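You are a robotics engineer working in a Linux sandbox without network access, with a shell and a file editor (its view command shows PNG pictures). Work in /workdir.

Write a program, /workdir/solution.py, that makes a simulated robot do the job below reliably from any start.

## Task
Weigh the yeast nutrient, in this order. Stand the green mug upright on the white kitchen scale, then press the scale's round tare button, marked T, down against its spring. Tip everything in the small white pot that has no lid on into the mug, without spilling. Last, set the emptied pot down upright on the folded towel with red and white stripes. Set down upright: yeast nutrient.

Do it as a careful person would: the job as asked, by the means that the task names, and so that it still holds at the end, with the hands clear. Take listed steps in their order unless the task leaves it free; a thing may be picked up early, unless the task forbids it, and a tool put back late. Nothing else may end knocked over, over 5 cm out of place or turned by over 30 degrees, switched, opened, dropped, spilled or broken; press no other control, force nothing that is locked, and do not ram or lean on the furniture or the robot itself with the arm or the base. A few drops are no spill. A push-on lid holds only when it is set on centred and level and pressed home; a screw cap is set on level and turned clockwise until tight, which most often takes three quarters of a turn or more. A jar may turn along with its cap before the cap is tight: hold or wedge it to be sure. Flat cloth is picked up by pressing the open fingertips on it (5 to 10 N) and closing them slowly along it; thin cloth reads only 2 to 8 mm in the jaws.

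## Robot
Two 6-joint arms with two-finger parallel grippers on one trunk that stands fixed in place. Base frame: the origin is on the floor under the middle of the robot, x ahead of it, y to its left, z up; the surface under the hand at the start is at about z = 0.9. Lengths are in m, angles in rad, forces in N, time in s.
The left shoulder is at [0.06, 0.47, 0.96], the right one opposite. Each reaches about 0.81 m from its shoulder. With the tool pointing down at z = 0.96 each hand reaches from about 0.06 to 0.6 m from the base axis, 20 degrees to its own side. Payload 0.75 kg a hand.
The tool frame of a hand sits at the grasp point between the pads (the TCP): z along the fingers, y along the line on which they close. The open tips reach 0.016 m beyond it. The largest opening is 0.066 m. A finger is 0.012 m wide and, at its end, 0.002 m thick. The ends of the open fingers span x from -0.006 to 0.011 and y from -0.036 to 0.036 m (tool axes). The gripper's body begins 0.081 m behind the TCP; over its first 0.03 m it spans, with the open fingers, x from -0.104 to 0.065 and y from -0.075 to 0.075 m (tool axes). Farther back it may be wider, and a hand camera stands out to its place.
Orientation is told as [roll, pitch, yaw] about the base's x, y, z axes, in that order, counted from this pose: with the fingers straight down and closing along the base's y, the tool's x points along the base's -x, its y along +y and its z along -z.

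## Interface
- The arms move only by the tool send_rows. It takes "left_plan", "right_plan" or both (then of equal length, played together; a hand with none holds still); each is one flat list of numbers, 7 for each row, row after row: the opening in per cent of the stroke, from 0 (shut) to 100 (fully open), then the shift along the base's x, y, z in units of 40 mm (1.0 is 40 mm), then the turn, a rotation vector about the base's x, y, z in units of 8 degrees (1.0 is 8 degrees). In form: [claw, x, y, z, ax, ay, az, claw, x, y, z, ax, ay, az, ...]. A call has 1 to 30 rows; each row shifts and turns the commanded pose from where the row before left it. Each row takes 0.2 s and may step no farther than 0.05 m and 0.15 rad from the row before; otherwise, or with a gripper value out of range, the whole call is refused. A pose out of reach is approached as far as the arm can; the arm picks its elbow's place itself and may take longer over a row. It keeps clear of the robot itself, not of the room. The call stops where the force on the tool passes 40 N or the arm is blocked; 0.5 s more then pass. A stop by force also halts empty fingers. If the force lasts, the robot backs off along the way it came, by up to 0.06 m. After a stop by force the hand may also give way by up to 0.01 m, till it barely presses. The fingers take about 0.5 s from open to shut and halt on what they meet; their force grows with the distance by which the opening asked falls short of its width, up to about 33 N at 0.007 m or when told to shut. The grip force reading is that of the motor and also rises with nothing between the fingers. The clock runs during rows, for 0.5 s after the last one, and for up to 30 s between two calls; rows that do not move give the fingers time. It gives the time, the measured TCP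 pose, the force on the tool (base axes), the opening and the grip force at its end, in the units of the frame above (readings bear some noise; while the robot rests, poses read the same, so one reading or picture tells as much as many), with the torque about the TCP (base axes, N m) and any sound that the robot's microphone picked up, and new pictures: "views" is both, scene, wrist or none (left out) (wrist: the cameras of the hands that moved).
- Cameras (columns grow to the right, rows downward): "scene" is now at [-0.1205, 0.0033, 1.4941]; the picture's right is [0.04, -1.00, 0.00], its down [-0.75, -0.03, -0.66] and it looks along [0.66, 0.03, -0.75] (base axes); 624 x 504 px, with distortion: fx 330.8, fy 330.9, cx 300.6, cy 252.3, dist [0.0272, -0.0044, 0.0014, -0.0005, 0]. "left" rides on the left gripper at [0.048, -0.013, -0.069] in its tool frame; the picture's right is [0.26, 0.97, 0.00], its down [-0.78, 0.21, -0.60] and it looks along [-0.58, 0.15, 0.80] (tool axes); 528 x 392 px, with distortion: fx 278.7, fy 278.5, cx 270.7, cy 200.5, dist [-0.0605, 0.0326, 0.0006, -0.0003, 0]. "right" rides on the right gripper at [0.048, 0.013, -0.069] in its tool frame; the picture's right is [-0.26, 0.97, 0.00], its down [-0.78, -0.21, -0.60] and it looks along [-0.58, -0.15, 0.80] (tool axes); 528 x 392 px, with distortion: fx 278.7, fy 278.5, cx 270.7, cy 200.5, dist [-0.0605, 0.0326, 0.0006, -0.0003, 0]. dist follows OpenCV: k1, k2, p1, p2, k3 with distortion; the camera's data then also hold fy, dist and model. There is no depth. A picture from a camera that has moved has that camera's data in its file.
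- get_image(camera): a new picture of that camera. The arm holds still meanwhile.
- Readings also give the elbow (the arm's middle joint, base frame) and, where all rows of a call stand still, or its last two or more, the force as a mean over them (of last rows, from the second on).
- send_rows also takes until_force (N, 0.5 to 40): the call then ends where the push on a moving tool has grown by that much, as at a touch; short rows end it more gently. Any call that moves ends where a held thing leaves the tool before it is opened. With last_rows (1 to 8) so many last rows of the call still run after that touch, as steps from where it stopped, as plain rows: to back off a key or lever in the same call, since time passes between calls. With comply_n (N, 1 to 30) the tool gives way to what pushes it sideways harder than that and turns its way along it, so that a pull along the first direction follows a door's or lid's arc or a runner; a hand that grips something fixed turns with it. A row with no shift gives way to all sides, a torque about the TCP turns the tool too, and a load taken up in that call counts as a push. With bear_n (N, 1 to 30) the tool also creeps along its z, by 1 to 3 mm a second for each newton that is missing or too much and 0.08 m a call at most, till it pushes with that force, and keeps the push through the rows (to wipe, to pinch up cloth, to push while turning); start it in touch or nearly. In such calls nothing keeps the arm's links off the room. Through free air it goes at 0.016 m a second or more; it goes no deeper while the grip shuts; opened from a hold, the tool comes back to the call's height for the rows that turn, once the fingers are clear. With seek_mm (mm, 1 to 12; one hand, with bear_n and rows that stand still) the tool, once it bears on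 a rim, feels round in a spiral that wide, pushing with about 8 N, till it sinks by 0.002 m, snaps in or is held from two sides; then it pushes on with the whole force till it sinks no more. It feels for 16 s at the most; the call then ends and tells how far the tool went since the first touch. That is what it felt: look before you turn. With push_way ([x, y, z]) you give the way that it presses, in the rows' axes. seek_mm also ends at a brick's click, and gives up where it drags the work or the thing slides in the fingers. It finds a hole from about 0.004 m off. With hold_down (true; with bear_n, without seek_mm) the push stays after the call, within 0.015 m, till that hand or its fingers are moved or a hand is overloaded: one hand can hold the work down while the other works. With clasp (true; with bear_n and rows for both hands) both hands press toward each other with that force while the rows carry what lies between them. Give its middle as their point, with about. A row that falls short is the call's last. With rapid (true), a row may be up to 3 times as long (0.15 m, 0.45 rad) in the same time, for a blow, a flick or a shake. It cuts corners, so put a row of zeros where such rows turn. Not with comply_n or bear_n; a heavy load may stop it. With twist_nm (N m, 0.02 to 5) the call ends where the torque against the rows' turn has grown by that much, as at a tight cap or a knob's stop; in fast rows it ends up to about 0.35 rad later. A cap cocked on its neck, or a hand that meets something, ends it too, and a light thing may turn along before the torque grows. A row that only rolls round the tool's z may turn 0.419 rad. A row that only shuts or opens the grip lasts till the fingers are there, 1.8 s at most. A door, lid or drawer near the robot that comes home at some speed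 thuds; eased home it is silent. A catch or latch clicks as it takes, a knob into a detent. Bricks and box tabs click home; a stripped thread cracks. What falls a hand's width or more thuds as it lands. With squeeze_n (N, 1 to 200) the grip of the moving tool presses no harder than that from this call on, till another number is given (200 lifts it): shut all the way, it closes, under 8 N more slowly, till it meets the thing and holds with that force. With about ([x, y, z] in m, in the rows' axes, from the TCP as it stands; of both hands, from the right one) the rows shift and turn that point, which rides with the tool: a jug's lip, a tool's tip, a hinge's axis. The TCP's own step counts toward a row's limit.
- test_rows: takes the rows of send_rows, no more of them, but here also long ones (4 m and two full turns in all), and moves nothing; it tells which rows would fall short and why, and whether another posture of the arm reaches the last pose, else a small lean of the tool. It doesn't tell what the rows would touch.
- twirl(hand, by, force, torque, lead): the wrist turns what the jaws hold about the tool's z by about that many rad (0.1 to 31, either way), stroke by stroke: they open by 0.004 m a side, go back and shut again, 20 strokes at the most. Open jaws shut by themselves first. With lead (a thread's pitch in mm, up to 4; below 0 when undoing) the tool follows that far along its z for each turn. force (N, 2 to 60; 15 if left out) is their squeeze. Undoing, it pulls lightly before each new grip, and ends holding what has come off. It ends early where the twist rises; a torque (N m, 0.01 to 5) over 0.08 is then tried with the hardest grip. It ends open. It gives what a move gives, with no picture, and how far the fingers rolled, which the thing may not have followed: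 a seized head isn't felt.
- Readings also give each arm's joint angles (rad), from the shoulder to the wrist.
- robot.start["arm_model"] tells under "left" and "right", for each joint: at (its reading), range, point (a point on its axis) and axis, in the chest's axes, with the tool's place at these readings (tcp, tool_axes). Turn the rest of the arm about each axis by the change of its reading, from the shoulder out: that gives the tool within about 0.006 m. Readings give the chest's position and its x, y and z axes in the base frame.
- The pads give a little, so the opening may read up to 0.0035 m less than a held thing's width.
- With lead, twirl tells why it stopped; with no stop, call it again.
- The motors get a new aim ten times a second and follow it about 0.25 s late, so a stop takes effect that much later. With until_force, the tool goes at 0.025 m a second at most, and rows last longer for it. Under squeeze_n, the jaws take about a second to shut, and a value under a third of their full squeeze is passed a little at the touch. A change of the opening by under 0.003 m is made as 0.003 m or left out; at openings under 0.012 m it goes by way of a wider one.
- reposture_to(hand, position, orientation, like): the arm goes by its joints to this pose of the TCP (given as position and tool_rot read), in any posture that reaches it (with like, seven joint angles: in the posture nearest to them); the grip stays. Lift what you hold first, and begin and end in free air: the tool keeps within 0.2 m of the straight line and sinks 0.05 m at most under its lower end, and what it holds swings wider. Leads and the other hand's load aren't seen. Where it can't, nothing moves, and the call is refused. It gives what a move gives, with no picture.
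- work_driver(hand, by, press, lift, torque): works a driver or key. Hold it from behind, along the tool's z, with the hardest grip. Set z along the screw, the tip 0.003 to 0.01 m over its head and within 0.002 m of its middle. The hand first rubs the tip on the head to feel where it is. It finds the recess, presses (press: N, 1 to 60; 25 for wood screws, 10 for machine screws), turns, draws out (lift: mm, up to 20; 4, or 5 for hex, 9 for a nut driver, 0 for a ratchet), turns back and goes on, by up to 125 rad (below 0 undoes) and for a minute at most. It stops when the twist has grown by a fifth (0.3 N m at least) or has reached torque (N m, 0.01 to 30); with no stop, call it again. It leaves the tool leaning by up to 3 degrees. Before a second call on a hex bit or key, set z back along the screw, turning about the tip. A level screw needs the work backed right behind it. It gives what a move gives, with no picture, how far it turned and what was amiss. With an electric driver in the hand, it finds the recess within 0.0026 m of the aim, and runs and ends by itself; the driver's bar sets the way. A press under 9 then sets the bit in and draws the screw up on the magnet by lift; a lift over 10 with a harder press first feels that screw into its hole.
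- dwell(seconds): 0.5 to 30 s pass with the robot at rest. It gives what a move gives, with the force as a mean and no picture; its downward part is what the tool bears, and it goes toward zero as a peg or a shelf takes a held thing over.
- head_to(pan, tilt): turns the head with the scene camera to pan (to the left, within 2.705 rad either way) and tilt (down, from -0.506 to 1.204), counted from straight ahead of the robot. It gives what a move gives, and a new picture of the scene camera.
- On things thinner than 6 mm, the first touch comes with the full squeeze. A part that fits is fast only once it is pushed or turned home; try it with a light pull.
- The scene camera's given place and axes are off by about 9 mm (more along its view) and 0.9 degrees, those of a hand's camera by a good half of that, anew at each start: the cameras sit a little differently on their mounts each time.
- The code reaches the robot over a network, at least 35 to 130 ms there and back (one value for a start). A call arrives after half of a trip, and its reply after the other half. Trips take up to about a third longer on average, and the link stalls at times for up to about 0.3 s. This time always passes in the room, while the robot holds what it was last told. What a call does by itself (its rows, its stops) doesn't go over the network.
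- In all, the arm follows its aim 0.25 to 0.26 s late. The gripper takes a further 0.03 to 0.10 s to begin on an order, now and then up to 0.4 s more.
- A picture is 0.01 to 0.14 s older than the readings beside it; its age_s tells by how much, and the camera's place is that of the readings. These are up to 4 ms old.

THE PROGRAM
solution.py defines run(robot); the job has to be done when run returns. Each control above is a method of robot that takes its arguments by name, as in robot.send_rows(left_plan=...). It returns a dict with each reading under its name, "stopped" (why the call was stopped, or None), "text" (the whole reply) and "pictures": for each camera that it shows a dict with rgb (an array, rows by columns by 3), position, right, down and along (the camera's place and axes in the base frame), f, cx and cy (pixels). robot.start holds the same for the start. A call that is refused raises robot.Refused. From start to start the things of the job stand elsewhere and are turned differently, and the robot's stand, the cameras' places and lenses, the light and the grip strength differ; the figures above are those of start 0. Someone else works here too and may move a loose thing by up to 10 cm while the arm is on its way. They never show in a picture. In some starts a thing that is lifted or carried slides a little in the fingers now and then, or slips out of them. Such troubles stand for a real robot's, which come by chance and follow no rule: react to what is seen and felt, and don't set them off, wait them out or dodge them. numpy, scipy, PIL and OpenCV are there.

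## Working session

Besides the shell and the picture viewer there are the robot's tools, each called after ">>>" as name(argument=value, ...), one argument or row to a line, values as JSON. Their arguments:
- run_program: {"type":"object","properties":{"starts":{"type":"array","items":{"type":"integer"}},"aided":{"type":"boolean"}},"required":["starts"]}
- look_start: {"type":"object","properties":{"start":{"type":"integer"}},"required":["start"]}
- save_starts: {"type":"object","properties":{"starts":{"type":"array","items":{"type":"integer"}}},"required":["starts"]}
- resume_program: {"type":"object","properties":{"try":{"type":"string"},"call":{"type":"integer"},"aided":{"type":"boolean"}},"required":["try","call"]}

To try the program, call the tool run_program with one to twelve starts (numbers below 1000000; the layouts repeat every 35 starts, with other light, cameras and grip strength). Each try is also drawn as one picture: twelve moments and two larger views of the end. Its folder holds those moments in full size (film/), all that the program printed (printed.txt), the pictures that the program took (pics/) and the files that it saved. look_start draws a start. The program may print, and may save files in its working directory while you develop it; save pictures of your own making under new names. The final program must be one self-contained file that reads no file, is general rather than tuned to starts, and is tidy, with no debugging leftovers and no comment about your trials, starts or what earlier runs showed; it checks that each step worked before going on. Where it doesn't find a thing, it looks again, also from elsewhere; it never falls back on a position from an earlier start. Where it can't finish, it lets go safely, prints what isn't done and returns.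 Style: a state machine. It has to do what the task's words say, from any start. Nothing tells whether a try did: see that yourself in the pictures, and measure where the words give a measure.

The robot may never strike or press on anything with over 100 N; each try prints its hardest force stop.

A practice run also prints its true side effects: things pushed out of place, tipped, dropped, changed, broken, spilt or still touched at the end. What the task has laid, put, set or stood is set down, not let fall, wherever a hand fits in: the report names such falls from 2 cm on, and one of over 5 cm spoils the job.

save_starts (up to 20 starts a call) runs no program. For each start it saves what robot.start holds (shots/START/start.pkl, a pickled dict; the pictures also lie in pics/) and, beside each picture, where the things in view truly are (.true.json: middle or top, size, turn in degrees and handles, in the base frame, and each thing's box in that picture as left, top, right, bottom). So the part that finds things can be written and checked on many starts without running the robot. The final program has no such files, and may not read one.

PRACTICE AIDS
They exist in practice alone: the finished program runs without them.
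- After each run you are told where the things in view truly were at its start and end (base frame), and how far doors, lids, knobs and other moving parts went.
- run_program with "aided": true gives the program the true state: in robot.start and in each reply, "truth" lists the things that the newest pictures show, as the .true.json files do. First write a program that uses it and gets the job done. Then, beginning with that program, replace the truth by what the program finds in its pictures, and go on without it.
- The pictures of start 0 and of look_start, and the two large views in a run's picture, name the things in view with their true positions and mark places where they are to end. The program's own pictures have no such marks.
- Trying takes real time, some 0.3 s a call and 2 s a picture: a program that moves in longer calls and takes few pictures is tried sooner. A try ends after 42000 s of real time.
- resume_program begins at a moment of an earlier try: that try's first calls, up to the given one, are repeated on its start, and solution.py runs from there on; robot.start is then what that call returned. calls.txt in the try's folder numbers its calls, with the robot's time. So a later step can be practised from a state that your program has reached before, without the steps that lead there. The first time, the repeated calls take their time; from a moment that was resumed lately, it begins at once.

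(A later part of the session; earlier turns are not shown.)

```bash
cd /workdir/dev; cat p3_arm.py p4_vision.py
```

```text
# ---------------------------------------------------------------- arms

def eased(count):
    """Fractions of a move that starts and ends softly."""
    t = np.arange(1, count + 1) / count
    return t * t * (3 - 2 * t)


Hold = namedtuple("Hold", "thing widths load opening origin tool")
Hold.__doc__ = "What a hand holds: the jaws' range, its weight, the opening that frees it, and where it was taken."


class Arm:
    """Moves one arm to true poses, making up for its joints' offsets, sag and friction."""

    STROKE = 0.066

    def __init__(self, robot, side):
        self.robot, self.side = robot, side
        self.chain = Chain(side, robot.start)
        self.errors = np.zeros(12)
        self.hold, self.load, self.opening = None, 0.0, self.STROKE
        self.note(robot.start)
        self.home = self.read.copy()
        self.command = self.resting_command()
        view = View(robot.start["pictures"][side])
        tcp, tool = self.chain.forward(self.read)
        self.mount = tool.T @ (view.place - tcp), tool.T @ view.axes

    def note(self, reply):
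        self.read = np.array(reply[self.side + "_joint angles"], float)[Chain.USED]
        self.width = reply[self.side + "_grip_width"]
        self.heard = str(reply.get("heard") or "")

    def resting_command(self):
        return self.read - 0.8 * self.chain.give(self.read, self.load)[0]

    @property
    def posture(self):
        return self.read + self.errors[:6]

    @property
    def tcp(self):
        return self.chain.forward(self.posture)[0]

    @property
    def tool(self):
        return self.chain.forward(self.posture)[1]

    def camera(self, read, errors):
        tcp, tool = self.chain.forward(read + errors[:6])
        return tcp + tool @ (self.mount[0] + errors[6:9]), tool @ rotation(errors[9:]) @ self.mount[1]

    def look(self):
        """A picture of the hand's camera from its true place."""
        view = View(self.send([self.command], views="wrist")["pictures"][self.side])
        view.place, view.axes = self.camera(self.read, self.errors)
        for side in (1, -1):
            view.hide(self.tcp + finger_points(self.width, side) @ self.tool.T)
        return view

    def hide_in(self, view):
        """Marks what the arm covers in another camera's picture."""
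        elbow, wrist, tcp, _, tool = self.chain.links(self.posture)
        girth = box_points([-0.035] * 3, [0.035] * 3, [2] * 3)
        for a, b in ((self.chain.shoulder, elbow), (elbow, wrist)):
            view.hide(np.vstack([a + girth, b + girth]))
        for points in (BODY_POINTS, finger_points(self.width, 1), finger_points(self.width, -1)):
            view.hide(tcp + points @ tool.T)

    def send(self, commands, **options):
        """Plays joint commands as rows, one or more for each."""
        rows = []
        for command in commands:
            (p0, r0), (p1, r1) = self.chain.forward(self.command), self.chain.forward(command)
            shift, turn = p1 - p0, turn_of(r1 @ r0.T)
            parts = 1 + int(max(np.linalg.norm(shift) / 0.049, np.linalg.norm(turn) / 0.148))
            rows += parts * [[100 * self.opening / self.STROKE, *(shift / parts / 0.04), *(turn / parts / rad(8))]]
            self.command = command
        for first in range(0, len(rows), 30):
            plan = [float(x) for row in rows[first:first + 30] for x in row]
            reply = self.robot.send_rows(**{self.side + "_plan": plan}, **options)
            self.note(reply)
            if reply["stopped"]:
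                self.command = self.resting_command()
                raise Failure(f"the {self.side} arm stopped: {reply['stopped']}")
        return reply

    def follow(self, postures, free=True):
        """Goes through true postures, each joint's command leading it by the width of its friction.

        After a move through free air, what is left of the error corrects the reckoned command.
        """
        goals = np.array(postures) - self.errors[:6]
        at, ways = self.read.copy(), np.zeros(6)
        sag, band = self.chain.give(at, self.load)
        ahead = goals[min(2, len(goals) - 1)] - at
        commands = [np.where(np.abs(ahead) > 0.0009, at + np.sign(ahead) * band - sag, self.command)]
        for goal in goals:
            sag, band = self.chain.give(goal, self.load)
            moving = np.abs(goal - at) > 0.0009
            ways = np.where(moving, np.sign(goal - at), ways)
            at = np.where(moving, goal, at)
            commands.append(np.where(ways != 0, at + ways * band - sag, commands[-1]))
        self.send(commands + commands[-1:])
        if free:
            self.command = self.command + 0.4 * np.clip(self.read - at, -0.05, 0.05)

    def solve(self, tcp, tool):
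        posture = self.chain.inverse(np.asarray(tcp, float), tool)
        if posture is None:
            raise Failure(f"the {self.side} arm cannot reach {np.round(tcp, 3)}")
        return posture

    def swing(self, posture, pace=0.04):
        """Goes to a posture by the joints."""
        start = self.posture
        way = np.linalg.norm(self.chain.forward(posture)[0] - self.tcp)
        count = int(np.ceil(1.5 * max(way / pace, np.abs(posture - start).max() / 0.14))) + 1
        self.follow([start + (posture - start) * t for t in eased(count)])

    def line(self, tcp, tool=None, pace=0.02, free=True):
        """Goes to a pose on a straight line; pace is the longest step of a row."""
        p0, r0 = self.tcp, self.tool
        turn = np.zeros(3) if tool is None else turn_of(tool @ r0.T)
        count = int(np.ceil(1.5 * max(np.linalg.norm(tcp - p0) / pace, np.linalg.norm(turn) / (4 * pace)))) + 1
        self.follow([self.solve(p0 + (tcp - p0) * t, rotation(turn * t) @ r0) for t in eased(count)], free)

    def reach(self, tcp, tool, pace=0.02, within=0.002):
        """Goes to a pose on a straight line and corrects till it is there."""
        for _ in range(4):
            self.line(tcp, tool, pace)
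            if np.linalg.norm((self.tcp - tcp) * [1, 1, 0.6]) < within:
                break

    def grip(self, opening, rows=3, **options):
        self.opening = opening
        self.send(rows * [self.command], **options)

    def take(self, hold, **options):
        self.hold = hold
        self.grip(0.0, 7, **options)
        self.check_hold()
        self.load = hold.load

    def holding(self):
        return self.hold is not None and self.hold.widths[0] < self.width < self.hold.widths[1]

    def check_hold(self):
        if not self.holding():
            raise Failure(f"the {self.hold.thing.name} is not in the fingers")

    def lower(self, tcp, tool):
        """Lowers what it holds till the hand no longer sinks, which should be about at this pose."""
        self.reach(tcp + 0.015 * UP, tool)
        for height in np.arange(0.009, -0.03, -0.004):
            self.check_hold()
            self.line(tcp + height * UP, tool, 0.005, free=False)
            if self.tcp[2] - tcp[2] - height > 0.006:
                return
        raise Failure(f"nothing bears the {self.hold.thing.name}")

    def put_back(self):
        """Stands what it holds where it was taken."""
        if self.holding():
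            self.rise(self.tcp[2] + 0.04)
            self.line(at_height(self.hold.origin, self.tcp[2]), self.hold.tool)
            self.lower(self.hold.origin, self.hold.tool)

    def release(self):
        """Takes the push off, opens and draws the fingers straight back."""
        if self.hold is None:
            return
        opening, self.hold, self.load = self.hold.opening, None, 0.0
        self.send([self.read - self.chain.give(self.read, 0.0)[0]])
        self.grip(opening, 5)
        self.line(self.tcp - 0.065 * self.tool[:, 2], pace=0.01)

    def rise(self, height):
        """Goes straight up toward a height, as far as the arm reaches."""
        for z in np.arange(height, self.tcp[2], -0.02):
            if self.chain.comfortable(self.chain.inverse(at_height(self.tcp, z), self.tool)):
                self.line(at_height(self.tcp, z))
                return

    def park(self):
        """Takes the empty hand up and out of the way."""
        if np.abs(self.posture - self.home).max() > 0.1:
            if self.tcp[2] < 1.03:
                self.line(self.tcp - 0.05 * self.tool[:, 2])
            self.rise(1.1)
            self.opening = self.STROKE
            self.swing(self.home)


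# ---------------------------------------------------------------- things

Edge = namedtuple("Edge", "tone points outward depth weight either", defaults=(1.0, 1.0, False))
Edge.__doc__ = "A line in a thing's own frame. The tone is stronger on its inner side, unless either side may be."
Found = namedtuple("Found", "place yaw score")
Block = namedtuple("Block", "place radius height yaw half", defaults=(0.0, (0.0, 0.0)))
Block.__doc__ = "An upright obstacle: a rectangle grown by a radius."


def beside(points, block):
    """How far points lie outside a block's footprint."""
    local = np.abs((points - block.place) @ about_z(block.yaw))[..., :2] - block.half
    return np.linalg.norm(np.maximum(local, 0), axis=-1) - block.radius


def clearance(points, blocks):
    return min(np.maximum(beside(points, block), points[:, 2] - block.place[2] - block.height).min()
               for block in blocks)


def arc(tone, radius, z, eye, front, outward, **more):
    """The part of a level circle that faces the eye, or the rest; outward is given as (radial, up)."""
    half = np.arccos(np.clip(radius / max(eye[0], 1e-6), -1, 1))
    angles = np.linspace(-half, half, 14) if front else np.linspace(half, 2 * np.pi - half, 14)
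    return Edge(tone, radius * heading(angles) + z * UP, outward[0] * heading(angles) + outward[1] * UP, **more)


def flanks(tone, radius, low, high, eye, **more):
    """The two lines along which an upright cylinder's wall turns out of sight."""
    half = np.arccos(np.clip(radius / max(eye[0], 1e-6), -1, 1))
    heights = np.linspace(low, high, 2 + int((high - low) / 0.004))[:, None]
    return [Edge(tone, radius * heading(a) + heights * UP, heading(a), **more) for a in (half, -half)]


def sides(tone, middle, half, inset, heights, sign=1, **more):
    """The four sides of a rectangle; heights gives the z of the side with a given normal."""
    edges = []
    for k in range(4):
        out, along = heading(k * np.pi / 2), heading((k + 1) * np.pi / 2)
        steps = np.linspace(-1, 1, 12)[:, None] * (half[1 - k % 2] - inset)
        points = at_height(middle, heights(out)) + half[k % 2] * out + steps * along
        edges.append(Edge(tone, points, sign * out, **more))
    return edges


class Thing:
    """A model that is fitted to pictures by its edges. The frame of a round thing turns toward the eye."""

    name = ""
    period = 0.0
    coarse, fine, contrast, sure = 0.008, 0.0005, 0.7, 0.45

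    def edges(self, eye):
        raise NotImplementedError

    def match(self, view, places, yaws, step):
        """How well the picture shows the thing at each pose: 1 is a clear edge all round."""
        toward = view.place - places
        if self.period:
            eye = about_z(-np.median(yaws)) @ np.median(toward, 0)
        else:
            yaws = np.arctan2(toward[:, 1], toward[:, 0])
            eye = np.array([np.median(np.hypot(toward[:, 0], toward[:, 1])), 0, toward[0, 2]])
        pixel = np.linalg.norm(eye) / view.focal[0]
        gap = max(0.9 * step, 1.3 * pixel)
        ahead, left = heading(yaws)[:, None], heading(yaws + np.pi / 2)[:, None]
        total, seen_weight, all_weight = 0.0, 0.0, 0.0
        for edge in self.edges(eye):
            across = np.cross(np.gradient(edge.points, axis=0), UP if self.period else edge.points - eye)
            across = unit(across) * np.sign((across * edge.outward).sum(-1, keepdims=True))
            image = view.tone(edge.tone, 0.4 * min(gap, edge.depth) / pixel)
            (inner, inner_seen), (outer, outer_seen) = (
                view.sample(image, places[:, None] + p[:, :1] * ahead + p[:, 1:2] * left + p[:, 2:] * UP)
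                for p in (edge.points - min(gap, edge.depth) * across, edge.points + gap * across))
            seen = edge.weight * (inner_seen & outer_seen)
            contrast = (seen * np.tanh((inner - outer) / self.contrast)).sum(1)
            total += np.maximum(contrast, -0.7 * contrast) if edge.either else contrast
            seen_weight += seen.sum(1)
            all_weight += edge.weight * len(edge.points)
        return total / np.maximum(seen_weight, 0.4 * all_weight)

    def best(self, view, centre, reach, step, yaws):
        """Poses on a grid round a centre, the best fit first."""
        x, y = (np.arange(-np.ceil(r / step), np.ceil(r / step) + 1) * step for r in np.broadcast_to(reach, 2))
        places = centre + np.stack(np.meshgrid(x, y, 0.0), -1).reshape(-1, 3)
        scores = np.array([self.match(view, places, np.full(len(places), yaw), step) for yaw in yaws])
        for index in np.argsort(-scores.max(0)):
            yield Found(places[index], yaws[scores[:, index].argmax()], float(scores[:, index].max()))

    def candidates(self, view, centre, reach, count, yaw=None):
        """The best separate fits within reach of a centre, refined."""
        turn = rad(12)
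        if not self.period:
            yaws = [0.0]
        else:
            yaws = np.arange(0, self.period, turn) if yaw is None else yaw + turn * np.arange(-2, 3)
        rough = []
        for found in self.best(view, centre, reach, self.coarse, yaws):
            if all(apart(found.place, other.place) > 4 * self.coarse for other in rough):
                rough.append(found)
                if len(rough) == count:
                    break
        refined = []
        for found in rough:
            step = self.coarse
            while step > self.fine:
                step /= 2
                yaws = found.yaw + turn * step / self.coarse * np.arange(-2, 3) if self.period else [0.0]
                found = next(self.best(view, found.place, 3 * step, step, yaws))
            score = self.match(view, found.place[None], np.array([found.yaw]), self.coarse / 2)[0]
            refined.append(found._replace(score=float(score)))
        return sorted(refined, key=lambda found: -found.score)

    def find(self, view, centre, reach, yaw=None):
        """The thing's pose within reach of a centre, or None where the picture doesn't show it."""
        found = self.candidates(view, centre, reach, 2 if np.max(reach) < 0.1 else 4, yaw)[0]
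        return found if found.score > self.sure else None


class Mug(Thing):
    name = "green mug"
    RADIUS, WALL, HEIGHT, HANDLE = 0.039, 0.004, 0.095, 0.078
    YAWS = rad(np.arange(0, 360, 5))

    def edges(self, eye):
        return flanks("green", self.RADIUS, 0.008, self.HEIGHT - 0.004, eye) + [
            arc("green", self.RADIUS - 0.002, 0.001, eye, True, (1, -1)),
            arc("green", self.RADIUS - 0.001, self.HEIGHT, eye, True, (-1, 1), weight=2.0)]

    def handle(self, view, place):
        """Evidence for the handle at each of YAWS; it is nil where the mug itself would hide it."""
        loop = np.linspace(-1.2, 1.2, 12)[:, None]
        points = (place + heading(self.YAWS)[:, None] * (0.04 + 0.032 * np.cos(loop))
                  + (0.052 + 0.028 * np.sin(loop)) * UP)
        green, seen = view.sample(view.tone("green", 0.5), points)
        ring = place + 1.1 * self.RADIUS * heading(self.YAWS)
        outline = view.project(np.vstack([ring, ring + self.HEIGHT * UP]))[0]
        body = np.zeros_like(view.hidden)
        cv2.fillConvexPoly(body, cv2.convexHull(np.clip(outline, -5000, 5000).astype(np.int32)), 1)
        return ((green - 0.3) * (seen & (view.sample(body, points)[0] == 0))).sum(1)

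    def blocks(self, place):
        """The room that it takes with its handle pointing any way."""
        return [Block(place, self.RADIUS, self.HEIGHT), Block(place, self.HANDLE - 0.01, self.HEIGHT - 0.005),
                Block(place, self.HANDLE, self.HEIGHT - 0.018)]


class Pot(Thing):
    name = "open white pot"
    RADIUS, NECK, MOUTH, HEIGHT = 0.024, 0.0202, 0.0188, 0.06
    coarse, contrast, sure, certain = 0.004, 0.35, 0.4, 0.65

    def edges(self, eye):
        edges = (flanks("white", self.RADIUS, 0.003, 0.04, eye, either=True)
                 + [arc("white", self.RADIUS - 0.001, 0.001, eye, True, (1, -1)),
                    arc("white", self.NECK, self.HEIGHT, eye, eye[2] < self.HEIGHT, (0, 1), depth=0.001, either=True)])
        if eye[2] - self.HEIGHT > 0.3 * eye[0]:
            return edges + [arc("white", self.MOUTH, self.HEIGHT, eye, True, (-1, 1), weight=2.0),
                            arc("white", self.MOUTH, self.HEIGHT, eye, False, (-1, -1), depth=0.001)]
        return edges + flanks("white", self.NECK, 0.049, 0.059, eye, either=True)

    def match(self, view, places, yaws, step):
        """What is coloured all over is not the pot."""
        inside = box_points((-0.01, -0.01, 0.012), (0.01, 0.01, 0.056), (2, 2, 4))
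        plain, _ = view.sample(view.tone("plain", 0.5), places[:, None] + inside)
        return super().match(view, places, yaws, step) * ramp(plain.mean(1), 0.3, 0.8)


class Scale(Thing):
    """Its frame lies under the middle of the pan, with x pointing away from the display."""

    name = "kitchen scale"
    HEIGHT, MIDDLE, HALF = 0.018, np.array([-0.018, 0.0, 0.0]), (0.11, 0.085)
    DISPLAY, BUTTON = np.array([-0.104, 0.0, 0.018]), np.array([-0.104, -0.055, 0.021])
    period, coarse, fine = 2 * np.pi, 0.016, 0.001

    def edges(self, eye):
        def outline_height(out):
            return 0.004 if (eye - self.MIDDLE) @ out > np.abs(out[:2]) @ self.HALF else self.HEIGHT - 0.001

        rim = heading(np.linspace(0, 2 * np.pi, 12, endpoint=False))
        return (sides("white", self.MIDDLE, self.HALF, 0.02, outline_height)
                + sides("white", self.DISPLAY, (0.012, 0.03), 0.002, lambda _: self.HEIGHT, -1, depth=0.004, weight=0.3)
                + [Edge("white", self.BUTTON - 0.002 * UP + 0.009 * rim, -rim, depth=0.004)])

    def point(self, scale, local):
        return scale.place + local @ about_z(scale.yaw).T

    def block(self, scale):
        return Block(self.point(scale, self.MIDDLE), 0.02, self.HEIGHT, scale.yaw, np.array(self.HALF) - 0.02)

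    def ink(self, view, scale):
        """The display's figures, dark as 1, at 0.5 mm a cell; None where it is out of sight."""
        cells = plan_grid((-0.012, -0.03), (0.012, 0.03), 0.0005, 0.0) + self.DISPLAY
        grey, seen = view.sample(view.rgb[..., 1].astype(np.float32), self.point(scale, cells))
        if seen.mean() < 0.97:
            return None
        grey = cv2.GaussianBlur(grey, (0, 0), 1.0)
        paper = cv2.morphologyEx(grey, cv2.MORPH_CLOSE, np.ones((21, 21)))
        dark = (1 - grey / (paper + 1))[6:-6, 5:-5]
        return np.clip(dark / max(np.percentile(dark, 97), 0.2), 0, 1)

    @staticmethod
    def figures(ink):
        """How many figures stand before the unit."""
        columns = np.flatnonzero((ink > 0.6).sum(0) > 3)
        return 0 if len(columns) == 0 else int(round((np.ptp(columns) * 0.0005 - 0.012) / 0.0095))

    @staticmethod
    def change(ink, other):
        """How much two readings differ where they differ most."""
        return float(cv2.blur(np.abs(ink - other), (9, 9)).max())


class Button(Thing):
    name = "tare button"
    coarse, fine = 0.003, 0.0004

    def edges(self, eye):
        return [arc("white", 0.009, -0.003, eye, True, (-1, 1), depth=0.003),
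                arc("white", 0.009, 0.0, eye, False, (-1, -1), depth=0.003)]


class Towel(Thing):
    name = "striped towel"
    HEIGHT, HALF = 0.017, (0.076, 0.076)
    period, coarse, fine, sure = np.pi / 2, 0.02, 0.005, 0.2

    def edges(self, eye):
        return sides("red", np.zeros(3), self.HALF, 0.012, lambda _: 0.003)

    def match(self, view, places, yaws, step):
        """The stripes are blurred into one tone."""
        return super().match(view, places, yaws, max(step, 0.015))

    def block(self, towel):
        return Block(towel.place, 0.0, self.HEIGHT, towel.yaw, self.HALF)


MUG, POT, SCALE, BUTTON, TOWEL = Mug(), Pot(), Scale(), Button(), Towel()
```

```bash
cd /workdir/dev; cat p5_plan.py p6_job.py wrap.py
```

```text
# ---------------------------------------------------------------- poses

POT_PITCH, POT_GRIP, POT_SWERVE = rad(32), 0.032, rad(-20)
RIM_GRIP = 0.012


def first_fit(chain, options, what):
    """The first option, a list of (tcp, tool), that the arm takes with its elbow well bent; else any it takes."""
    fallback = None
    for poses in options:
        postures = [chain.inverse(*pose) for pose in poses]
        if all(chain.comfortable(q) for q in postures):
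            if all(0.92 < q[2] < 2.6 for q in postures):
                return poses
            fallback = poses if fallback is None or min(q[2] for q in postures) < 0.92 else fallback
    if fallback is None:
        raise Failure(f"{what} is out of reach")
    return fallback


def viewpoint(arm, target, distance):
    """A steep pose from which the hand's camera has the target above its fingers."""
    sight = unit(arm.mount[1] @ [0.0, -0.28, 1.0])
    azimuth = bearing(target - arm.chain.shoulder)
    tools = (aim(azimuth, pitch) for pitch in rad(np.arange(90, 45, -5)))
    options = ([(target - tool @ (distance * sight + arm.mount[0]), tool)] for tool in tools)
    return first_fit(arm.chain, options, "the view")[0]


def watchpoint(arm, scale):
    """A pose beside the scale from which the hand's camera sees the display and the mug."""
    azimuth = bearing(scale.place - arm.chain.shoulder)
    return at_height(scale.place, 1.1) - 0.22 * heading(azimuth), aim(azimuth - rad(8), rad(72))


def rim_pinches(chain, mug, pan, side):
    """Poses that pinch the mug's rim on one side: where it stands, and on the pan."""
    def pinch(place, pitch):
        azimuth = bearing(place - chain.shoulder) + side * rad(10)
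        offset = (MUG.RADIUS - MUG.WALL / 2) * heading(azimuth + side * np.pi / 2)
        return place + offset + (MUG.HEIGHT - RIM_GRIP) * UP, aim(azimuth, pitch)

    options = ([pinch(mug, pitch), pinch(pan, pitch), pinch(at_height(mug, pan[2] + 0.02), pitch),
                pinch(pan + 0.02 * UP, pitch)] for pitch in rad(np.arange(72, 37, -1.5)))
    return first_fit(chain, options, "the mug")[:2]


def button_press(chain, button, blocks):
    """The pose with the shut fingertips on the button that keeps the hand off the things nearby."""
    ways = sorted(((pitch, swerve, roll) for pitch in range(50, 86, 5) for swerve in range(-45, 46, 15)
                   for roll in range(-135, 136, 45)),
                  key=lambda way: abs(way[0] - 72) + 0.3 * abs(way[1]) + 0.2 * abs(way[2]))
    points = hand_points(0.0)

    def options():
        for pitch, swerve, roll in rad(ways):
            tool = aim(bearing(button - chain.shoulder) + swerve, pitch, roll)
            tcp = button - tool @ [0.003, 0.0, 0.015]
            poses = [(tcp - back * tool[:, 2], tool) for back in (0.0, 0.04, 0.08, 0.12)]
            if all(clearance(p + points @ tool.T, blocks) > 0.012 for p, _ in poses):
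                yield poses

    return first_fit(chain, options(), "the tare button")[0]


def pot_grasp(chain, pot, blocks):
    """The pose that takes the pot round its body from behind, with the hand off the things nearby."""
    points = hand_points(Arm.STROKE)

    def options():
        for margin in (0.008, 0.002, -0.004):
            for swerve in POT_SWERVE - rad(np.arange(0, 80, 7.5)):
                tool = aim(bearing(pot - chain.shoulder) + swerve, POT_PITCH)
                tcp = pot + POT_GRIP * UP
                poses = [(tcp, tool), (tcp - 0.06 * tool[:, 2], tool), (tcp - 0.07 * tool[:, 2] + 0.04 * UP, tool)]
                if all(clearance(p + points @ tool.T, blocks) > margin for p, _ in poses):
                    yield poses

    return first_fit(chain, options(), "the pot")[0]


def pour_path(chain, mug):
    """Poses that roll the pot from upright to nearly upside down, its lip low over the mug's mouth."""
    axis = np.array([-np.cos(POT_PITCH), 0.0, -np.sin(POT_PITCH)])
    ring = heading(rad(np.arange(0, 360, 22.5))) @ np.array([[0, 1, 0], np.cross(axis, [0, 1, 0]), axis])
    points = np.vstack([hand_points(2 * POT.RADIUS)] + [axis * (height - POT_GRIP) + POT.RADIUS * ring
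                                                        for height in np.linspace(0, POT.HEIGHT, 5)])
    azimuth = bearing(mug - chain.shoulder) + POT_SWERVE
    steps = np.arange(45)
    pitches = np.interp(steps, [0, 26, 36, 44], rad([28, 12, 9, -10]))
    rolls = np.interp(steps, [0, 36, 44], rad([-12, -172, -178]))
    path = []
    for pitch, roll in zip(pitches, rolls):
        tool = aim(azimuth, pitch, roll)
        mouth = tool @ axis
        tilt, way = np.arccos(mouth[2]), heading(bearing(mouth))
        lip = mouth * (POT.HEIGHT - POT_GRIP) + POT.MOUTH * (way * np.cos(tilt) - UP * np.sin(tilt))
        tcp = at_height(mug - 0.006 * (way + heading(azimuth)) - lip, 0.0)
        hand = tcp + points @ tool.T
        floors = [np.where(beside(hand, block) < 0.008, block.height, 0.005) for block in MUG.blocks(mug)]
        tcp[2] = mug[2] + 0.012 + (np.max(floors, 0) - hand[:, 2]).max()
        path.append((tcp, tool, tilt))
    heights = (np.array([tcp[2] for tcp, _, _ in path]) - 0.012 * np.abs(steps[:, None] - steps)).max(1)
    return [(at_height(tcp, z), tool, tilt) for (tcp, tool, tilt), z in zip(path, heights)]


# ---------------------------------------------------------------- the job

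class Job:
    """The state machine: each state does one step, checks it and names the next state."""

    STATES = ("calibrate", "survey", "take_mug", "stand_mug", "tare", "take_pot", "pour", "stand_pot", "review")
    AFTER_LOSS = {"stand_mug": "take_mug", "pour": "take_pot", "stand_pot": "take_pot"}
    STEPS = {"mug": "stand the green mug on the scale", "tare": "press the tare button",
             "pour": "tip the pot into the mug", "pot": "set the pot down on the striped towel"}
    TRIES = 5

    POSTURES = [[0.3, -0.4, 1.9, 0.1, 1.2, -1.3], [1.2, 0.6, 0.7, -1.1, 1.5, -1.1], [0.9, 0.0, 1.6, 1.0, 0.6, 0.2],
                [1.0, 0.2, 1.3, -0.4, 1.4, 1.7], [0.3, 0.2, 1.3, 0.9, 1.5, 1.6]]
    MORE_POSTURES = [[0.8, 0.5, 0.8, -0.2, 1.4, -1.8], [1.2, -0.1, 1.8, -1.2, 1.3, -1.3],
                     [1.0, 0.5, 0.8, -0.7, 1.9, 1.1]]
    WORKTOP = np.array([0.48, 0.0, COUNTER]), (0.3, 0.5)
    RIGHT_HALF = np.array([0.42, -0.15, COUNTER]), (0.22, 0.3)

    def __init__(self, robot):
        self.robot = robot
        self.left, self.right = self.arms = Arm(robot, "left"), Arm(robot, "right")
        self.calibration = Calibration()
        self.scene_error = np.zeros(3)
        self.scale = self.mug = self.pot = self.towel = None
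        self.done = set()
        self.visits = Counter()

    def run(self):
        state = self.STATES[0]
        while state and self.visits[state] < self.TRIES:
            self.visits[state] += 1
            try:
                state = getattr(self, state)()
            except (Failure, self.robot.Refused) as trouble:
                print(f"{state}: {trouble}")
                state = self.recover(state)
        self.finish()

    def recover(self, state):
        """Clears the empty hands and names the state to go on from."""
        for arm in self.arms:
            try:
                if arm.hold and not arm.holding():
                    state = self.AFTER_LOSS.get(state, state)
                    arm.release()
                if not arm.hold:
                    arm.park()
            except (Failure, self.robot.Refused) as trouble:
                print(f"recover: {trouble}")
        return state

    def finish(self):
        """Puts back whatever is still held, clears the hands and tells what isn't done."""
        for arm in self.arms:
            for action in (arm.put_back, arm.release, arm.park):
                try:
                    action()
                except (Failure, self.robot.Refused) as trouble:
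                    print(f"finish: {trouble}")
        missing = [text for step, text in self.STEPS.items() if step not in self.done]
        print("Not done: " + "; ".join(missing) if missing else "Done.")

    # -- looking

    def scene(self):
        view = View(self.robot.get_image(camera="scene")["pictures"]["scene"])
        view.place -= self.scene_error
        for arm in self.arms:
            arm.hide_in(view)
        return view

    def look(self, arm):
        view = arm.look()
        for other in self.arms:
            if other is not arm:
                other.hide_in(view)
        return view

    def look_down(self, arm, target, distance):
        if arm.tcp[2] < 1.03:
            arm.rise(1.06)
        arm.opening = arm.STROKE
        arm.swing(arm.solve(*viewpoint(arm, target, distance)))
        return self.look(arm)

    def watch(self):
        """The left hand's picture of the scale."""
        posture = self.left.solve(*watchpoint(self.left, self.scale))
        if np.abs(self.left.posture - posture).max() > 0.05:
            self.left.rise(1.08)
            self.left.opening = self.left.STROKE
            self.left.swing(posture)
        return self.look(self.left)

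    def lookouts(self):
        """Pictures of the counter: from the head, then with the free hands away, then from those hands."""
        yield self.scene()
        free = [arm for arm in self.arms if not arm.hold]
        for arm in free:
            arm.park()
        yield self.scene()
        for arm in free:
            for x, y in ((0.35, 0.3), (0.52, 0.25), (0.4, 0.05)):
                yield self.look_down(arm, np.array([x, -arm.chain.sign * y, COUNTER]), 0.34)
            arm.park()

    def floors(self):
        """The surfaces that a thing may stand on: for each its middle and how far it reaches."""
        floors = [self.WORKTOP]
        if self.scale:
            floors.append((self.scale.place + SCALE.HEIGHT * UP, 0.08))
        return floors

    def locate(self, thing, floors):
        """The thing's pose, and the picture that shows it."""
        for view in self.lookouts():
            fits = [found for found in (thing.find(view, *floor) for floor in floors) if found]
            if fits:
                return max(fits, key=lambda found: found.score), view
        raise Failure(f"no upright {thing.name} is to be seen")

    def locate_pot(self):
        """Looks down on each place that may hold the open pot till one does."""
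        floors = [self.RIGHT_HALF] + ([(self.towel.place + TOWEL.HEIGHT * UP, 0.06)] if self.poured else [])
        for view in self.lookouts():
            guesses = [found for floor in floors for found in POT.candidates(view, *floor, 4)]
            for guess in sorted(guesses, key=lambda found: -found.score)[:2]:
                if guess.score > POT.sure and apart(guess.place, self.right.chain.shoulder) < 0.7:
                    above = self.look_down(self.right, guess.place + 0.04 * UP, 0.2)
                    found = POT.find(above, guess.place, 0.12)
                    if found and found.score > POT.certain:
                        return found.place
        raise Failure(f"no upright {POT.name} is to be seen")

    def display(self, view=None):
        ink = SCALE.ink(view or self.watch(), self.scale)
        if ink is None:
            raise Failure("the display is out of sight")
        return ink

    @property
    def poured(self):
        return "pour" in self.done

    @property
    def pan(self):
        return self.scale.place + SCALE.HEIGHT * UP

    # -- states

    def calibrate(self):
        """Finds how far the arms and their cameras truly lie from their readings."""
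        self.robot.head_to(pan=0.0, tilt=0.8)
        for arm in self.arms:
            for posture in self.POSTURES if self.visits["calibrate"] % 2 else self.MORE_POSTURES:
                arm.swing(np.array(posture))
                self.calibration.add(arm, arm.look())
            arm.swing(arm.home)
        if min(self.calibration.linked(arm) for arm in self.arms) < 5 or self.calibration.solve() > 0.0006:
            raise Failure("the hands' pictures of the counter don't agree")
        return "survey"

    def survey(self):
        """Measures the scale from close by, which also corrects the head's camera."""
        self.scale, _ = self.locate(SCALE, [self.WORKTOP])
        close = SCALE.find(self.watch(), self.scale.place, 0.06, self.scale.yaw)
        if close is None:
            raise Failure("the hand's camera doesn't see the scale")
        self.scale = close
        self.left.park()
        far = SCALE.find(self.scene(), close.place, 0.06, close.yaw)
        if far:
            self.scene_error += far.place - close.place
        return "take_mug"

    def take_mug(self):
        arm = self.left
        found, view = self.locate(MUG, self.floors())
        mug = found.place
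        for _ in range(4):
            above = self.look_down(arm, mug + 0.06 * UP, 0.24)
            found = MUG.find(above, mug, 0.13)
            if found is None:
                raise Failure("the mug is not where it was seen")
            handle = MUG.handle(above, found.place)
            if apart(found.place, mug) < 0.02:
                handle = handle + MUG.handle(view, mug)
            mug = found.place
            sideways = bearing(mug - arm.chain.shoulder) + rad(100) * np.array([1, -1])
            risks = [handle[np.abs(wrap(MUG.YAWS - way)) < rad(50)].max() for way in sideways]
            self.side = 1 if risks[0] <= risks[1] else -1
            mug = self.approach(arm, MUG, mug, lambda place: rim_pinches(arm.chain, place, self.pan, self.side)[0],
                                0.036, ((0.09, 0.0), (0.045, 0.0)))
            if mug is not None:
                break
            mug = found.place
        else:
            raise Failure("the mug doesn't stay where it is seen")
        arm.take(Hold(MUG, (0.002, 0.016), 3.0, 0.028, arm.tcp, arm.tool))
        arm.line(arm.hold.origin + (self.pan[2] + 0.018 - mug[2]) * UP, pace=0.01)
        arm.check_hold()
        self.mug = mug
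        return "stand_mug"

    def approach(self, arm, thing, place, grasp, opening, stations):
        """Brings the open fingers round a thing, measuring it anew at each station on the way.

        Gives its place, or None if it has gone from there; the hand is then drawn back.
        """
        arm.opening = opening
        for index, (back, up) in enumerate(stations):
            tcp, tool = grasp(place)
            if index == 0:
                arm.swing(arm.solve(tcp - back * tool[:, 2] + up * UP, tool))
            else:
                arm.reach(tcp - back * tool[:, 2] + up * UP, tool)
            found = thing.find(self.look(arm), place, 0.03)
            if found is None or apart(found.place, place) > 0.015:
                arm.rise(1.06)
                return None
            place = found.place
        tcp, tool = grasp(place)
        arm.reach(tcp, tool, 0.01)
        found = thing.find(self.look(arm), place, 0.012)
        if found is None or apart(found.place, place) > 0.009:
            arm.line(arm.tcp - 0.06 * tool[:, 2], pace=0.01)
            arm.rise(1.06)
            return None
        return place

    def stand_mug(self):
        arm = self.left
        tcp, tool = rim_pinches(arm.chain, self.mug, self.pan, self.side)[1]
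        arm.line(tcp + 0.018 * UP, tool)
        arm.check_hold()
        arm.lower(tcp, tool)
        arm.release()
        view = self.watch()
        found = MUG.find(view, self.pan, 0.08)
        if found is None or apart(found.place, self.pan) > 0.025 or SCALE.figures(self.display(view)) < 2:
            print("stand_mug: the mug doesn't stand on the middle of the pan")
            return "take_mug"
        self.mug = found.place
        self.done.add("mug")
        return "tare"

    def tare(self):
        arm = self.right
        self.pot = self.locate_pot()
        blocks = MUG.blocks(self.mug) + [Block(self.pot, POT.RADIUS, POT.HEIGHT)]
        button = SCALE.point(self.scale, SCALE.BUTTON)
        tcp, tool = button_press(arm.chain, button, blocks)
        arm.opening = 0.0
        arm.swing(arm.solve(tcp - 0.12 * tool[:, 2], tool))
        for back, reach in ((0.08, 0.025), (0.035, 0.01)):
            arm.reach(tcp - back * tool[:, 2], tool)
            found = BUTTON.find(self.look(arm), button, reach)
            if found is None:
                raise Failure("the tare button is not to be seen")
            tcp, button = tcp + found.place - button, found.place
        arm.reach(tcp + 0.007 * UP, tool, 0.01, 0.0015)
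        for depth in np.arange(0.004, 0.04, 0.004):
            arm.line(tcp - depth * UP, tool, 0.005, free=False)
            if "click" in arm.heard or apart(arm.tcp, tcp) > 0.007:
                break
        arm.line(tcp + 0.02 * UP, tool, 0.01, free=False)
        arm.line(tcp - 0.12 * tool[:, 2], tool)
        if SCALE.figures(self.display()) != 1:
            raise Failure("the display doesn't show zero")
        self.done.add("tare")
        return "take_pot"

    def take_pot(self):
        arm = self.right
        self.towel, _ = self.locate(TOWEL, [self.WORKTOP])
        blocks = MUG.blocks(self.mug) + [SCALE.block(self.scale), TOWEL.block(self.towel)]
        for _ in range(4):
            pot = self.approach(arm, POT, self.locate_pot(), lambda place: pot_grasp(arm.chain, place, blocks),
                                arm.STROKE, ((0.07, 0.04), (0.06, 0.0)))
            if pot is not None:
                break
        else:
            raise Failure("the pot doesn't stay where it is seen")
        arm.take(Hold(POT, (0.036, 0.052), 0.5, arm.STROKE, arm.tcp, arm.tool), squeeze_n=15)
        arm.line(arm.hold.origin + 0.03 * UP, pace=0.01)
        arm.check_hold()
        return "stand_pot" if self.poured else "pour"

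    def pour(self):
        arm = self.right
        for _ in range(3):
            path = pour_path(arm.chain, self.mug)
            arm.rise(path[0][0][2])
            arm.reach(*path[0][:2])
            arm.check_hold()
            view = self.watch()
            found = MUG.find(view, self.mug, 0.1)
            if found is None or apart(found.place, self.pan) > 0.04:
                raise Failure("the mug is not on the pan")
            moved, self.mug = apart(found.place, self.mug), found.place
            if moved < 0.004:
                break
        postures = [arm.solve(tcp, tool) for tcp, tool, _ in path]
        before = self.display(view)
        arm.follow([(a + b * k) / (1 + k) if k else a for a, b in zip(postures, postures[1:] + postures[-1:]) for k in (0, 1)])
        arm.check_hold()
        self.robot.dwell(seconds=2.0)
        reading = self.display()
        for _ in range(4):
            arm.follow(postures[-2:-6:-1] + postures[-4:])
            self.robot.dwell(seconds=1.5)
            previous, reading = reading, self.display()
            if SCALE.change(reading, previous) < 0.4:
                break
        arm.follow(postures[:16:-1])
        self.watch()
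        arm.follow(postures[16::-1])
        arm.check_hold()
        if SCALE.change(self.display(), before) < 0.4:
            raise Failure("the scale shows no gain")
        self.done.add("pour")
        return "stand_pot"

    def stand_pot(self):
        arm = self.right
        self.left.park()
        self.towel, _ = self.locate(TOWEL, [self.WORKTOP])
        blocks = MUG.blocks(self.mug) + [SCALE.block(self.scale)]
        for _ in range(3):
            tcp, tool = pot_grasp(arm.chain, self.towel.place + TOWEL.HEIGHT * UP, blocks)
            arm.line(at_height(tcp, arm.tcp[2]), tool)
            arm.line(tcp + 0.025 * UP, tool)
            arm.check_hold()
            found, _ = self.locate(TOWEL, [self.WORKTOP])
            if apart(found.place, self.towel.place) < 0.025:
                break
            self.towel = found
        arm.lower(tcp, tool)
        arm.release()
        return "review"

    def review(self):
        """Sees that everything stands as it should, with the hands away."""
        self.right.park()
        self.towel, _ = self.locate(TOWEL, [self.WORKTOP])
        pot = self.locate_pot()
        if beside(pot, TOWEL.block(self.towel)) > 0 or apart(pot, self.towel.place) > 0.045:
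            print("review: the pot is not on the middle of the towel")
            return "take_pot"
        self.done.add("pot")
        self.right.park()
        if MUG.find(self.scene(), self.pan, 0.03) is None:
            self.done.discard("mug")
        return None


def run(robot):
    Job(robot).run()


# ---- development wrapper
import pickle as _pickle, traceback as _tb
np.set_printoptions(precision=4,suppress=True,linewidth=200)
_LOG=[];_TR=open('trace.txt','w');_VIEWS=[]
def dbg(*a): print(*a,file=_TR,flush=True)
class _Robot:
    def __init__(s,r): s._r=r;s.start=r.start;s.Refused=r.Refused;s.n=0;s.last=r.start
    def __getattr__(s,name):
        f=getattr(s._r,name)
        def call(**kw):
            r=f(**kw);s.n+=1;s.last=dict(s.last,**r)
            _LOG.append(dict({k:v for k,v in r.items() if k!='pictures'},call=name,args=kw,n=s.n))
            extra=[l for l in r['text'].split('\n') if not l.startswith(('time','left_','right_','chest','head pan','left joints','right joints','truth'))]
            if r.get('stopped') or (extra and name!='get_image'): dbg(f'  #{s.n} t={s.last["time"]} {name} STOP={r.get("stopped")}',[e[:200] for e in extra])
            return r
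        return call
_look=Arm.look
def _look2(self,*a,**k):
    v=_look(self,*a,**k);_keep(v,self.side,self.robot,self);return v
def _keep(v,side,robot,arm=None):
    _VIEWS.append(dict(side=side,n=robot.n,t=robot.last['time'],state=_STATE[0],view={k:x for k,x in v.__dict__.items() if k in('rgb','focal','centre','dist','place','axes','hidden')},truth=robot.last.get('truth'),**({} if arm is None else dict(tcp=arm.tcp,tool=arm.tool,width=arm.width,read=arm.read,errors=arm.errors.copy()))))
_STATE=['']
Arm.look=_look2
_line=Arm.line
def _line2(self,tcp,tool=None,*a,**k):
    try: _line(self,tcp,tool,*a,**k)
    finally: dbg(f'  #{self.robot.n} t={self.robot.last["time"]} {self.side[0]} line {np.round(tcp,4)} err {((self.tcp-tcp)*1000).round(1)} rot {np.degrees(np.linalg.norm(turn_of(tool@self.tool.T))) if tool is not None else 0:.1f} F {self.robot.last[self.side+"_force"]} w {self.width} q {self.read.round(2)}')
Arm.line=_line2
_MOVES=[]
_follow=Arm.follow
def _follow2(self,postures,*a,**k):
    m=dict(side=self.side,q0=self.read.copy(),c0=self.command.copy(),goals=np.array(postures)-self.errors[:6],load=self.load,state=_STATE[0])
    try: _follow(self,postures,*a,**k)
    finally: m.update(q1=self.read.copy(),c1=self.command.copy(),n=self.robot.n);_MOVES.append(m)
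Arm.follow=_follow2
if 'Job' in globals():
    _scene=Job.scene
    def _scene2(self,*a,**k):
        v=_scene(self,*a,**k);_keep(v,'scene',self.robot);return v
    Job.scene=_scene2
    for _n in getattr(Job,'STATES',()):
        def _mk(n,f):
            def g(self):
                _STATE[0]=n;dbg(f'== {n} #{self.robot.n} t={self.robot.last["time"]}')
                try: return f(self)
                except Failure as e: dbg('  FAIL',e);raise
            g.__name__=n
            return g
        setattr(Job,_n,_mk(_n,getattr(Job,_n)))
_find=Thing.find
def _find2(self,view,centre,reach,yaw=None):
    c=self.candidates(view,centre,reach,2 if np.max(reach)<0.1 else 4,yaw);f=c[0]
    k=[i for i,d in enumerate(_VIEWS) if d['view']['rgb'] is view.rgb]
    dbg(f'    find {self.name} v{k[0] if k else "?"}{_VIEWS[k[0]]["side"][0] if k else ""} {f.place.round(4)} yaw {np.degrees(f.yaw):.0f} d {((f.place-centre)[:2]*1000).round(1)} score {f.score:.2f}/{c[1].score:.2f}'+('' if f.score>self.sure else ' NONE'))
    return f if f.score>self.sure else None
Thing.find=_find2
_fig=Scale.figures;_chg=Scale.change;_ink=Scale.ink;_INK=[]
def _fig2(ink):
    c=np.flatnonzero((ink>0.6).sum(0)>3);dbg('    figures',_fig(ink),np.ptp(c)*0.5 if len(c) else None);return _fig(ink)
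def _chg2(a,b): dbg('    change',round(_chg(a,b),2));return _chg(a,b)
def _ink2(self,*a):
    i=_ink(self,*a);_INK.append(i);return i
Scale.figures=staticmethod(_fig2);Scale.change=staticmethod(_chg2);Scale.ink=_ink2
_solve=Calibration.solve
def _solve2(self):
    m=_solve(self);dbg('  calib',round(m,5),len(self.matches),[self.linked(a) for a in dict.fromkeys(s[0] for s in self.shots)]);return m
Calibration.solve=_solve2
_run=run
def run(robot):
    try: _run(_Robot(robot))
    except Exception: dbg(_tb.format_exc());print('EXC',_tb.format_exc()[-300:])
    finally:
        _pickle.dump(dict(ink=_INK,moves=_MOVES,log=_LOG,views=_VIEWS,start={k:v for k,v in robot.start.items()}),open('log.pkl','wb'));_TR.flush()
```

```bash
cd /workdir/dev; cat lib.py show.py crop.py t8.py; ls ../runs; grep -v " line " ../runs/010_start12/trace.txt | cut -c1-170 | head -80
```

```text
import pickle,sys,cv2,numpy as np
from util import tile,circ,draw
np.set_printoptions(precision=4,suppress=True,linewidth=180)
import os
G={}
for f in ('p1_geom.py','p2_calib.py','p3_arm.py','p4_vision.py','p5_plan.py'):
    if os.path.exists(f): exec(compile(open(f).read(),f,'exec'),G)
globals().update({k:v for k,v in G.items() if not k.startswith('__')})
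def mkview(d):
    v=View.__new__(View);v.__dict__.update(d['view']);v.tones={};v.hidden=d['view'].get('hidden',np.zeros(v.rgb.shape[:2],np.uint8));return v
def load(run): return pickle.load(open(f'../runs/{run}/log.pkl','rb'))
def over(im,v,P,col=(255,255,0),s=1):
    uv,ok=v.project(P);draw(im,uv[ok],col,s)
import sys,pickle,cv2,numpy as np
from util import tile
run=sys.argv[1];D=pickle.load(open(f'../runs/{run}/log.pkl','rb'))['views']
if len(sys.argv)==2: print(' '.join(f"{i}:{d['side'][0]}#{d['n']}{'/'+d['state'] if d['state'] and (i==0 or D[i-1]['state']!=d['state']) else ''}" for i,d in enumerate(D)));sys.exit()
ims=[]
for i in sys.argv[2].split(','):
    d=D[int(i)];im=d['view']['rgb'].copy()
    if d['side']=='scene': im=cv2.resize(im[100:346,140:470],None,fx=1.6,fy=1.6,interpolation=cv2.INTER_CUBIC)
    cv2.putText(im,f"{i} #{d['n']} {d['state']}",(4,16),0,0.5,(255,255,0),1);ims.append(im)
tile(ims,int(sys.argv[3]) if len(sys.argv)>3 else 3,'z.png')
import sys,pickle,cv2,numpy as np
from util import tile
run=sys.argv[1];D=pickle.load(open(f'../runs/{run}/log.pkl','rb'))['views']
x0,y0,x1,y1=map(int,sys.argv[3].split(','));s=float(sys.argv[4]);ims=[]
for i in sys.argv[2].split(','):
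    d=D[int(i)];im=cv2.resize(d['view']['rgb'][y0:y1,x0:x1],None,fx=s,fy=s,interpolation=cv2.INTER_CUBIC)
    cv2.putText(im,f"{i} #{d['n']} {d['state']}",(4,16),0,0.5,(255,255,0),1);ims.append(im)
tile(ims,int(sys.argv[5]),'z.png')
from lib import *
D=load('009_start12')['views'];ims=[]
for i in (44,50,59,65,68,71):
    v=mkview(D[i]);d=D[i+1];s=4
    im=cv2.resize(np.clip(v.rgb.astype(float)**0.55*12,0,255).astype(np.uint8),None,fx=s,fy=s,interpolation=cv2.INTER_CUBIC)
    for sd,c in((1,(255,0,0)),(-1,(0,200,0))):
        P=finger_points(d['width'],sd)
        for k in range(4):
            uv=v.project(d['tcp']+P[k::4]@d['tool'].T)[0]*s+1.5
            cv2.polylines(im,[uv.astype(np.int32)],False,c,1)
    u=(v.project(d['tcp']-0.04*d['tool'][:,2])[0]*s).astype(int)
    ims.append(im[u[1]-220:u[1]+220,u[0]-260:u[0]+260])
tile(ims,3,'z.png')
003_start0
004_start0
004_start35
004_start70
005_start12
006_start0
006_start12
007_start12
008_start2
008_start7
009_start12
010_start0
010_start12
== calibrate #0 t=0.0
  calib 0.00022 31 [5, 5]
== survey #25 t=75.8
    find kitchen scale v10s [ 0.568 -0.002  0.9  ] yaw 0 d [88. -2.] score 0.77/0.47
    find kitchen scale v11l [ 0.553 -0.005  0.9  ] yaw 0 d [-15.  -3.] score 0.81/0.31
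    find kitchen scale v12s [ 0.568 -0.002  0.9  ] yaw 0 d [15.  3.] score 0.77/0.32
== take_mug #30 t=86.1
    find green mug v13s [0.5695 0.175  0.9   ] yaw 0 d [ 89.5 175. ] score 0.69/0.61
    find green mug v13s [0.56   0.0735 0.918 ] yaw 0 d [ 7.  78.5] score 0.07/0.01 NONE
    find green mug v14l [0.576 0.178 0.9  ] yaw 0 d [6.5 3. ] score 0.73/0.36
    find green mug v15l [0.5775 0.178  0.9   ] yaw 0 d [1.5 0. ] score 0.71/0.23
    find green mug v16l [0.5775 0.1785 0.9   ] yaw 0 d [0.  0.5] score 0.71/0.70
    find green mug v17l [0.59  0.177 0.9  ] yaw 0 d [12.5 -1.5] score 0.73/0.56
    find green mug v18l [0.572  0.1815 0.9   ] yaw 0 d [-4.   3.5] score 0.75/0.16
    find green mug v19l [0.572  0.1815 0.9   ] yaw 0 d [0. 0.] score 0.72/0.18
    find green mug v20l [0.572 0.182 0.9  ] yaw 0 d [0.  0.5] score 0.71/0.69
    find green mug v21l [0.5835 0.182  0.9   ] yaw 0 d [11.5  0. ] score 0.75/0.63
    find green mug v22l [0.5675 0.1885 0.9   ] yaw 0 d [-4.5  7. ] score 0.77/0.13
    find green mug v23l [0.5675 0.1875 0.9   ] yaw 0 d [ 0. -1.] score 0.71/0.55
    find green mug v24l [0.567 0.188 0.9  ] yaw 0 d [-0.5  0.5] score 0.71/0.69
    find green mug v25l [0.5775 0.187  0.9   ] yaw 0 d [10.5 -1. ] score 0.64/0.59
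    find green mug v26l [0.561 0.194 0.9  ] yaw 0 d [-6.5  5.5] score 0.72/0.72
    find green mug v27l [0.5625 0.195  0.9   ] yaw 0 d [1.5 1. ] score 0.72/0.18
    find green mug v28l [0.562  0.1945 0.9   ] yaw 0 d [-0.5 -0.5] score 0.71/0.33
    find green mug v29l [0.5715 0.1945 0.9   ] yaw 0 d [9.5 0. ] score 0.74/0.61
  FAIL the mug doesn't stay where it is seen
== take_mug #85 t=190.7
    find green mug v30s [0.547  0.1985 0.9   ] yaw 0 d [ 67.  198.5] score 0.69/0.62
    find green mug v30s [0.493  0.0795 0.918 ] yaw 0 d [-60.   84.5] score 0.01/0.00 NONE
    find green mug v31l [0.553 0.202 0.9  ] yaw 0 d [6.  3.5] score 0.73/0.73
    find green mug v32l [0.5545 0.2015 0.9   ] yaw 0 d [ 1.5 -0.5] score 0.76/0.29
    find green mug v33l [0.5535 0.202  0.9   ] yaw 0 d [-1.   0.5] score 0.76/0.76
    find green mug v34l [0.562 0.197 0.9  ] yaw 0 d [ 8.5 -5. ] score 0.62/0.59
    find green mug v35l [0.5445 0.203  0.9   ] yaw 0 d [-8.5  1. ] score 0.72/0.13
    find green mug v36l [0.5465 0.2015 0.9   ] yaw 0 d [ 2.  -1.5] score 0.77/0.76
    find green mug v37l [0.5455 0.2025 0.9   ] yaw 0 d [-1.  1.] score 0.75/0.74
    find green mug v38l [0.5645 0.1905 0.9   ] yaw 0 d [ 19. -12.] score 0.72/0.63
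    find green mug v39l [0.554 0.19  0.9  ] yaw 0 d [  9.5 -13. ] score 0.71/0.17
    find green mug v40l [0.555 0.19  0.9  ] yaw 0 d [1. 0.] score 0.74/0.29
    find green mug v41l [0.555  0.1905 0.9   ] yaw 0 d [0.  0.5] score 0.65/0.61
    find green mug v42l [0.565  0.1895 0.9   ] yaw 0 d [10. -1.] score 0.64/0.58
    find green mug v43l [0.55  0.199 0.9  ] yaw 0 d [-4.  9.] score 0.69/0.16
    find green mug v44l [0.5515 0.1985 0.9   ] yaw 0 d [ 1.5 -0.5] score 0.67/0.25
    find green mug v45l [0.5505 0.1985 0.9   ] yaw 0 d [-1.  0.] score 0.70/0.35
    find green mug v46l [0.5605 0.199  0.9   ] yaw 0 d [10.   0.5] score 0.75/0.63
  FAIL the mug doesn't stay where it is seen
== take_mug #141 t=299.7
    find green mug v47s [0.5355 0.202  0.9   ] yaw 0 d [ 55.5 202. ] score 0.68/0.53
    find green mug v47s [0.457  0.0805 0.918 ] yaw 0 d [-96.   85.5] score 0.01/0.00 NONE
    find green mug v48l [0.5425 0.2075 0.9   ] yaw 0 d [7.  5.5] score 0.70/0.70
    find green mug v49l [0.5435 0.2065 0.9   ] yaw 0 d [ 1. -1.] score 0.69/0.15
    find green mug v50l [0.544  0.2065 0.9   ] yaw 0 d [0.5 0. ] score 0.70/0.70
    find green mug v51l [0.552  0.2065 0.9   ] yaw 0 d [8. 0.] score 0.66/0.65
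== stand_mug #155 t=324.9
    find green mug v52l [ 0.5625 -0.0005  0.918 ] yaw 0 d [9.5 4.5] score 0.68/0.66
    figures 4 48.5
== tare #167 t=349.5
    find open white pot v54r [ 0.363 -0.191  0.9  ] yaw 0 d [1.5 5. ] score 0.94/0.43
    find tare button v55r [ 0.4471 -0.0559  0.921 ] yaw 0 d [-1.9  4.1] score 0.95/0.32
    find tare button v56r [ 0.4468 -0.0566  0.921 ] yaw 0 d [-0.4 -0.8] score 0.95/0.21
  #177 t=367.0 send_rows STOP=None ['heard: click']
    figures 2 28.5
  FAIL the display doesn't show zero
== tare #183 t=383.1
    find open white pot v59r [ 0.3625 -0.191   0.9   ] yaw 0 d [1. 5.] score 0.93/0.47
    find tare button v60r [ 0.4471 -0.0574  0.921 ] yaw 0 d [-1.9  2.6] score 0.94/0.94
    find tare button v61r [ 0.4475 -0.0566  0.921 ] yaw 0 d [0.4 0.8] score 0.95/0.25
  #193 t=400.7 send_rows STOP=None ['heard: click']
    figures 2 28.5
  FAIL the display doesn't show zero
== tare #200 t=420.5
    find open white pot v64r [ 0.362 -0.191  0.9  ] yaw 0 d [0.5 5. ] score 0.94/0.55
    find tare button v65r [ 0.4468 -0.0574  0.921 ] yaw 0 d [-2.2  2.6] score 0.94/0.94
    find tare button v66r [ 0.446  -0.0574  0.921 ] yaw 0 d [-0.8  0. ] score 0.94/0.23
  #210 t=438.1 send_rows STOP=None ['heard: click']
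    figures 2 28.5
  FAIL the display doesn't show zero
== tare #218 t=459.6
    find open white pot v69r [ 0.363 -0.191  0.9  ] yaw 0 d [1.5 5. ] score 0.94/0.48
    find tare button v70r [ 0.4471 -0.057   0.921 ] yaw 0 d [-1.9  3. ] score 0.94/0.33
```

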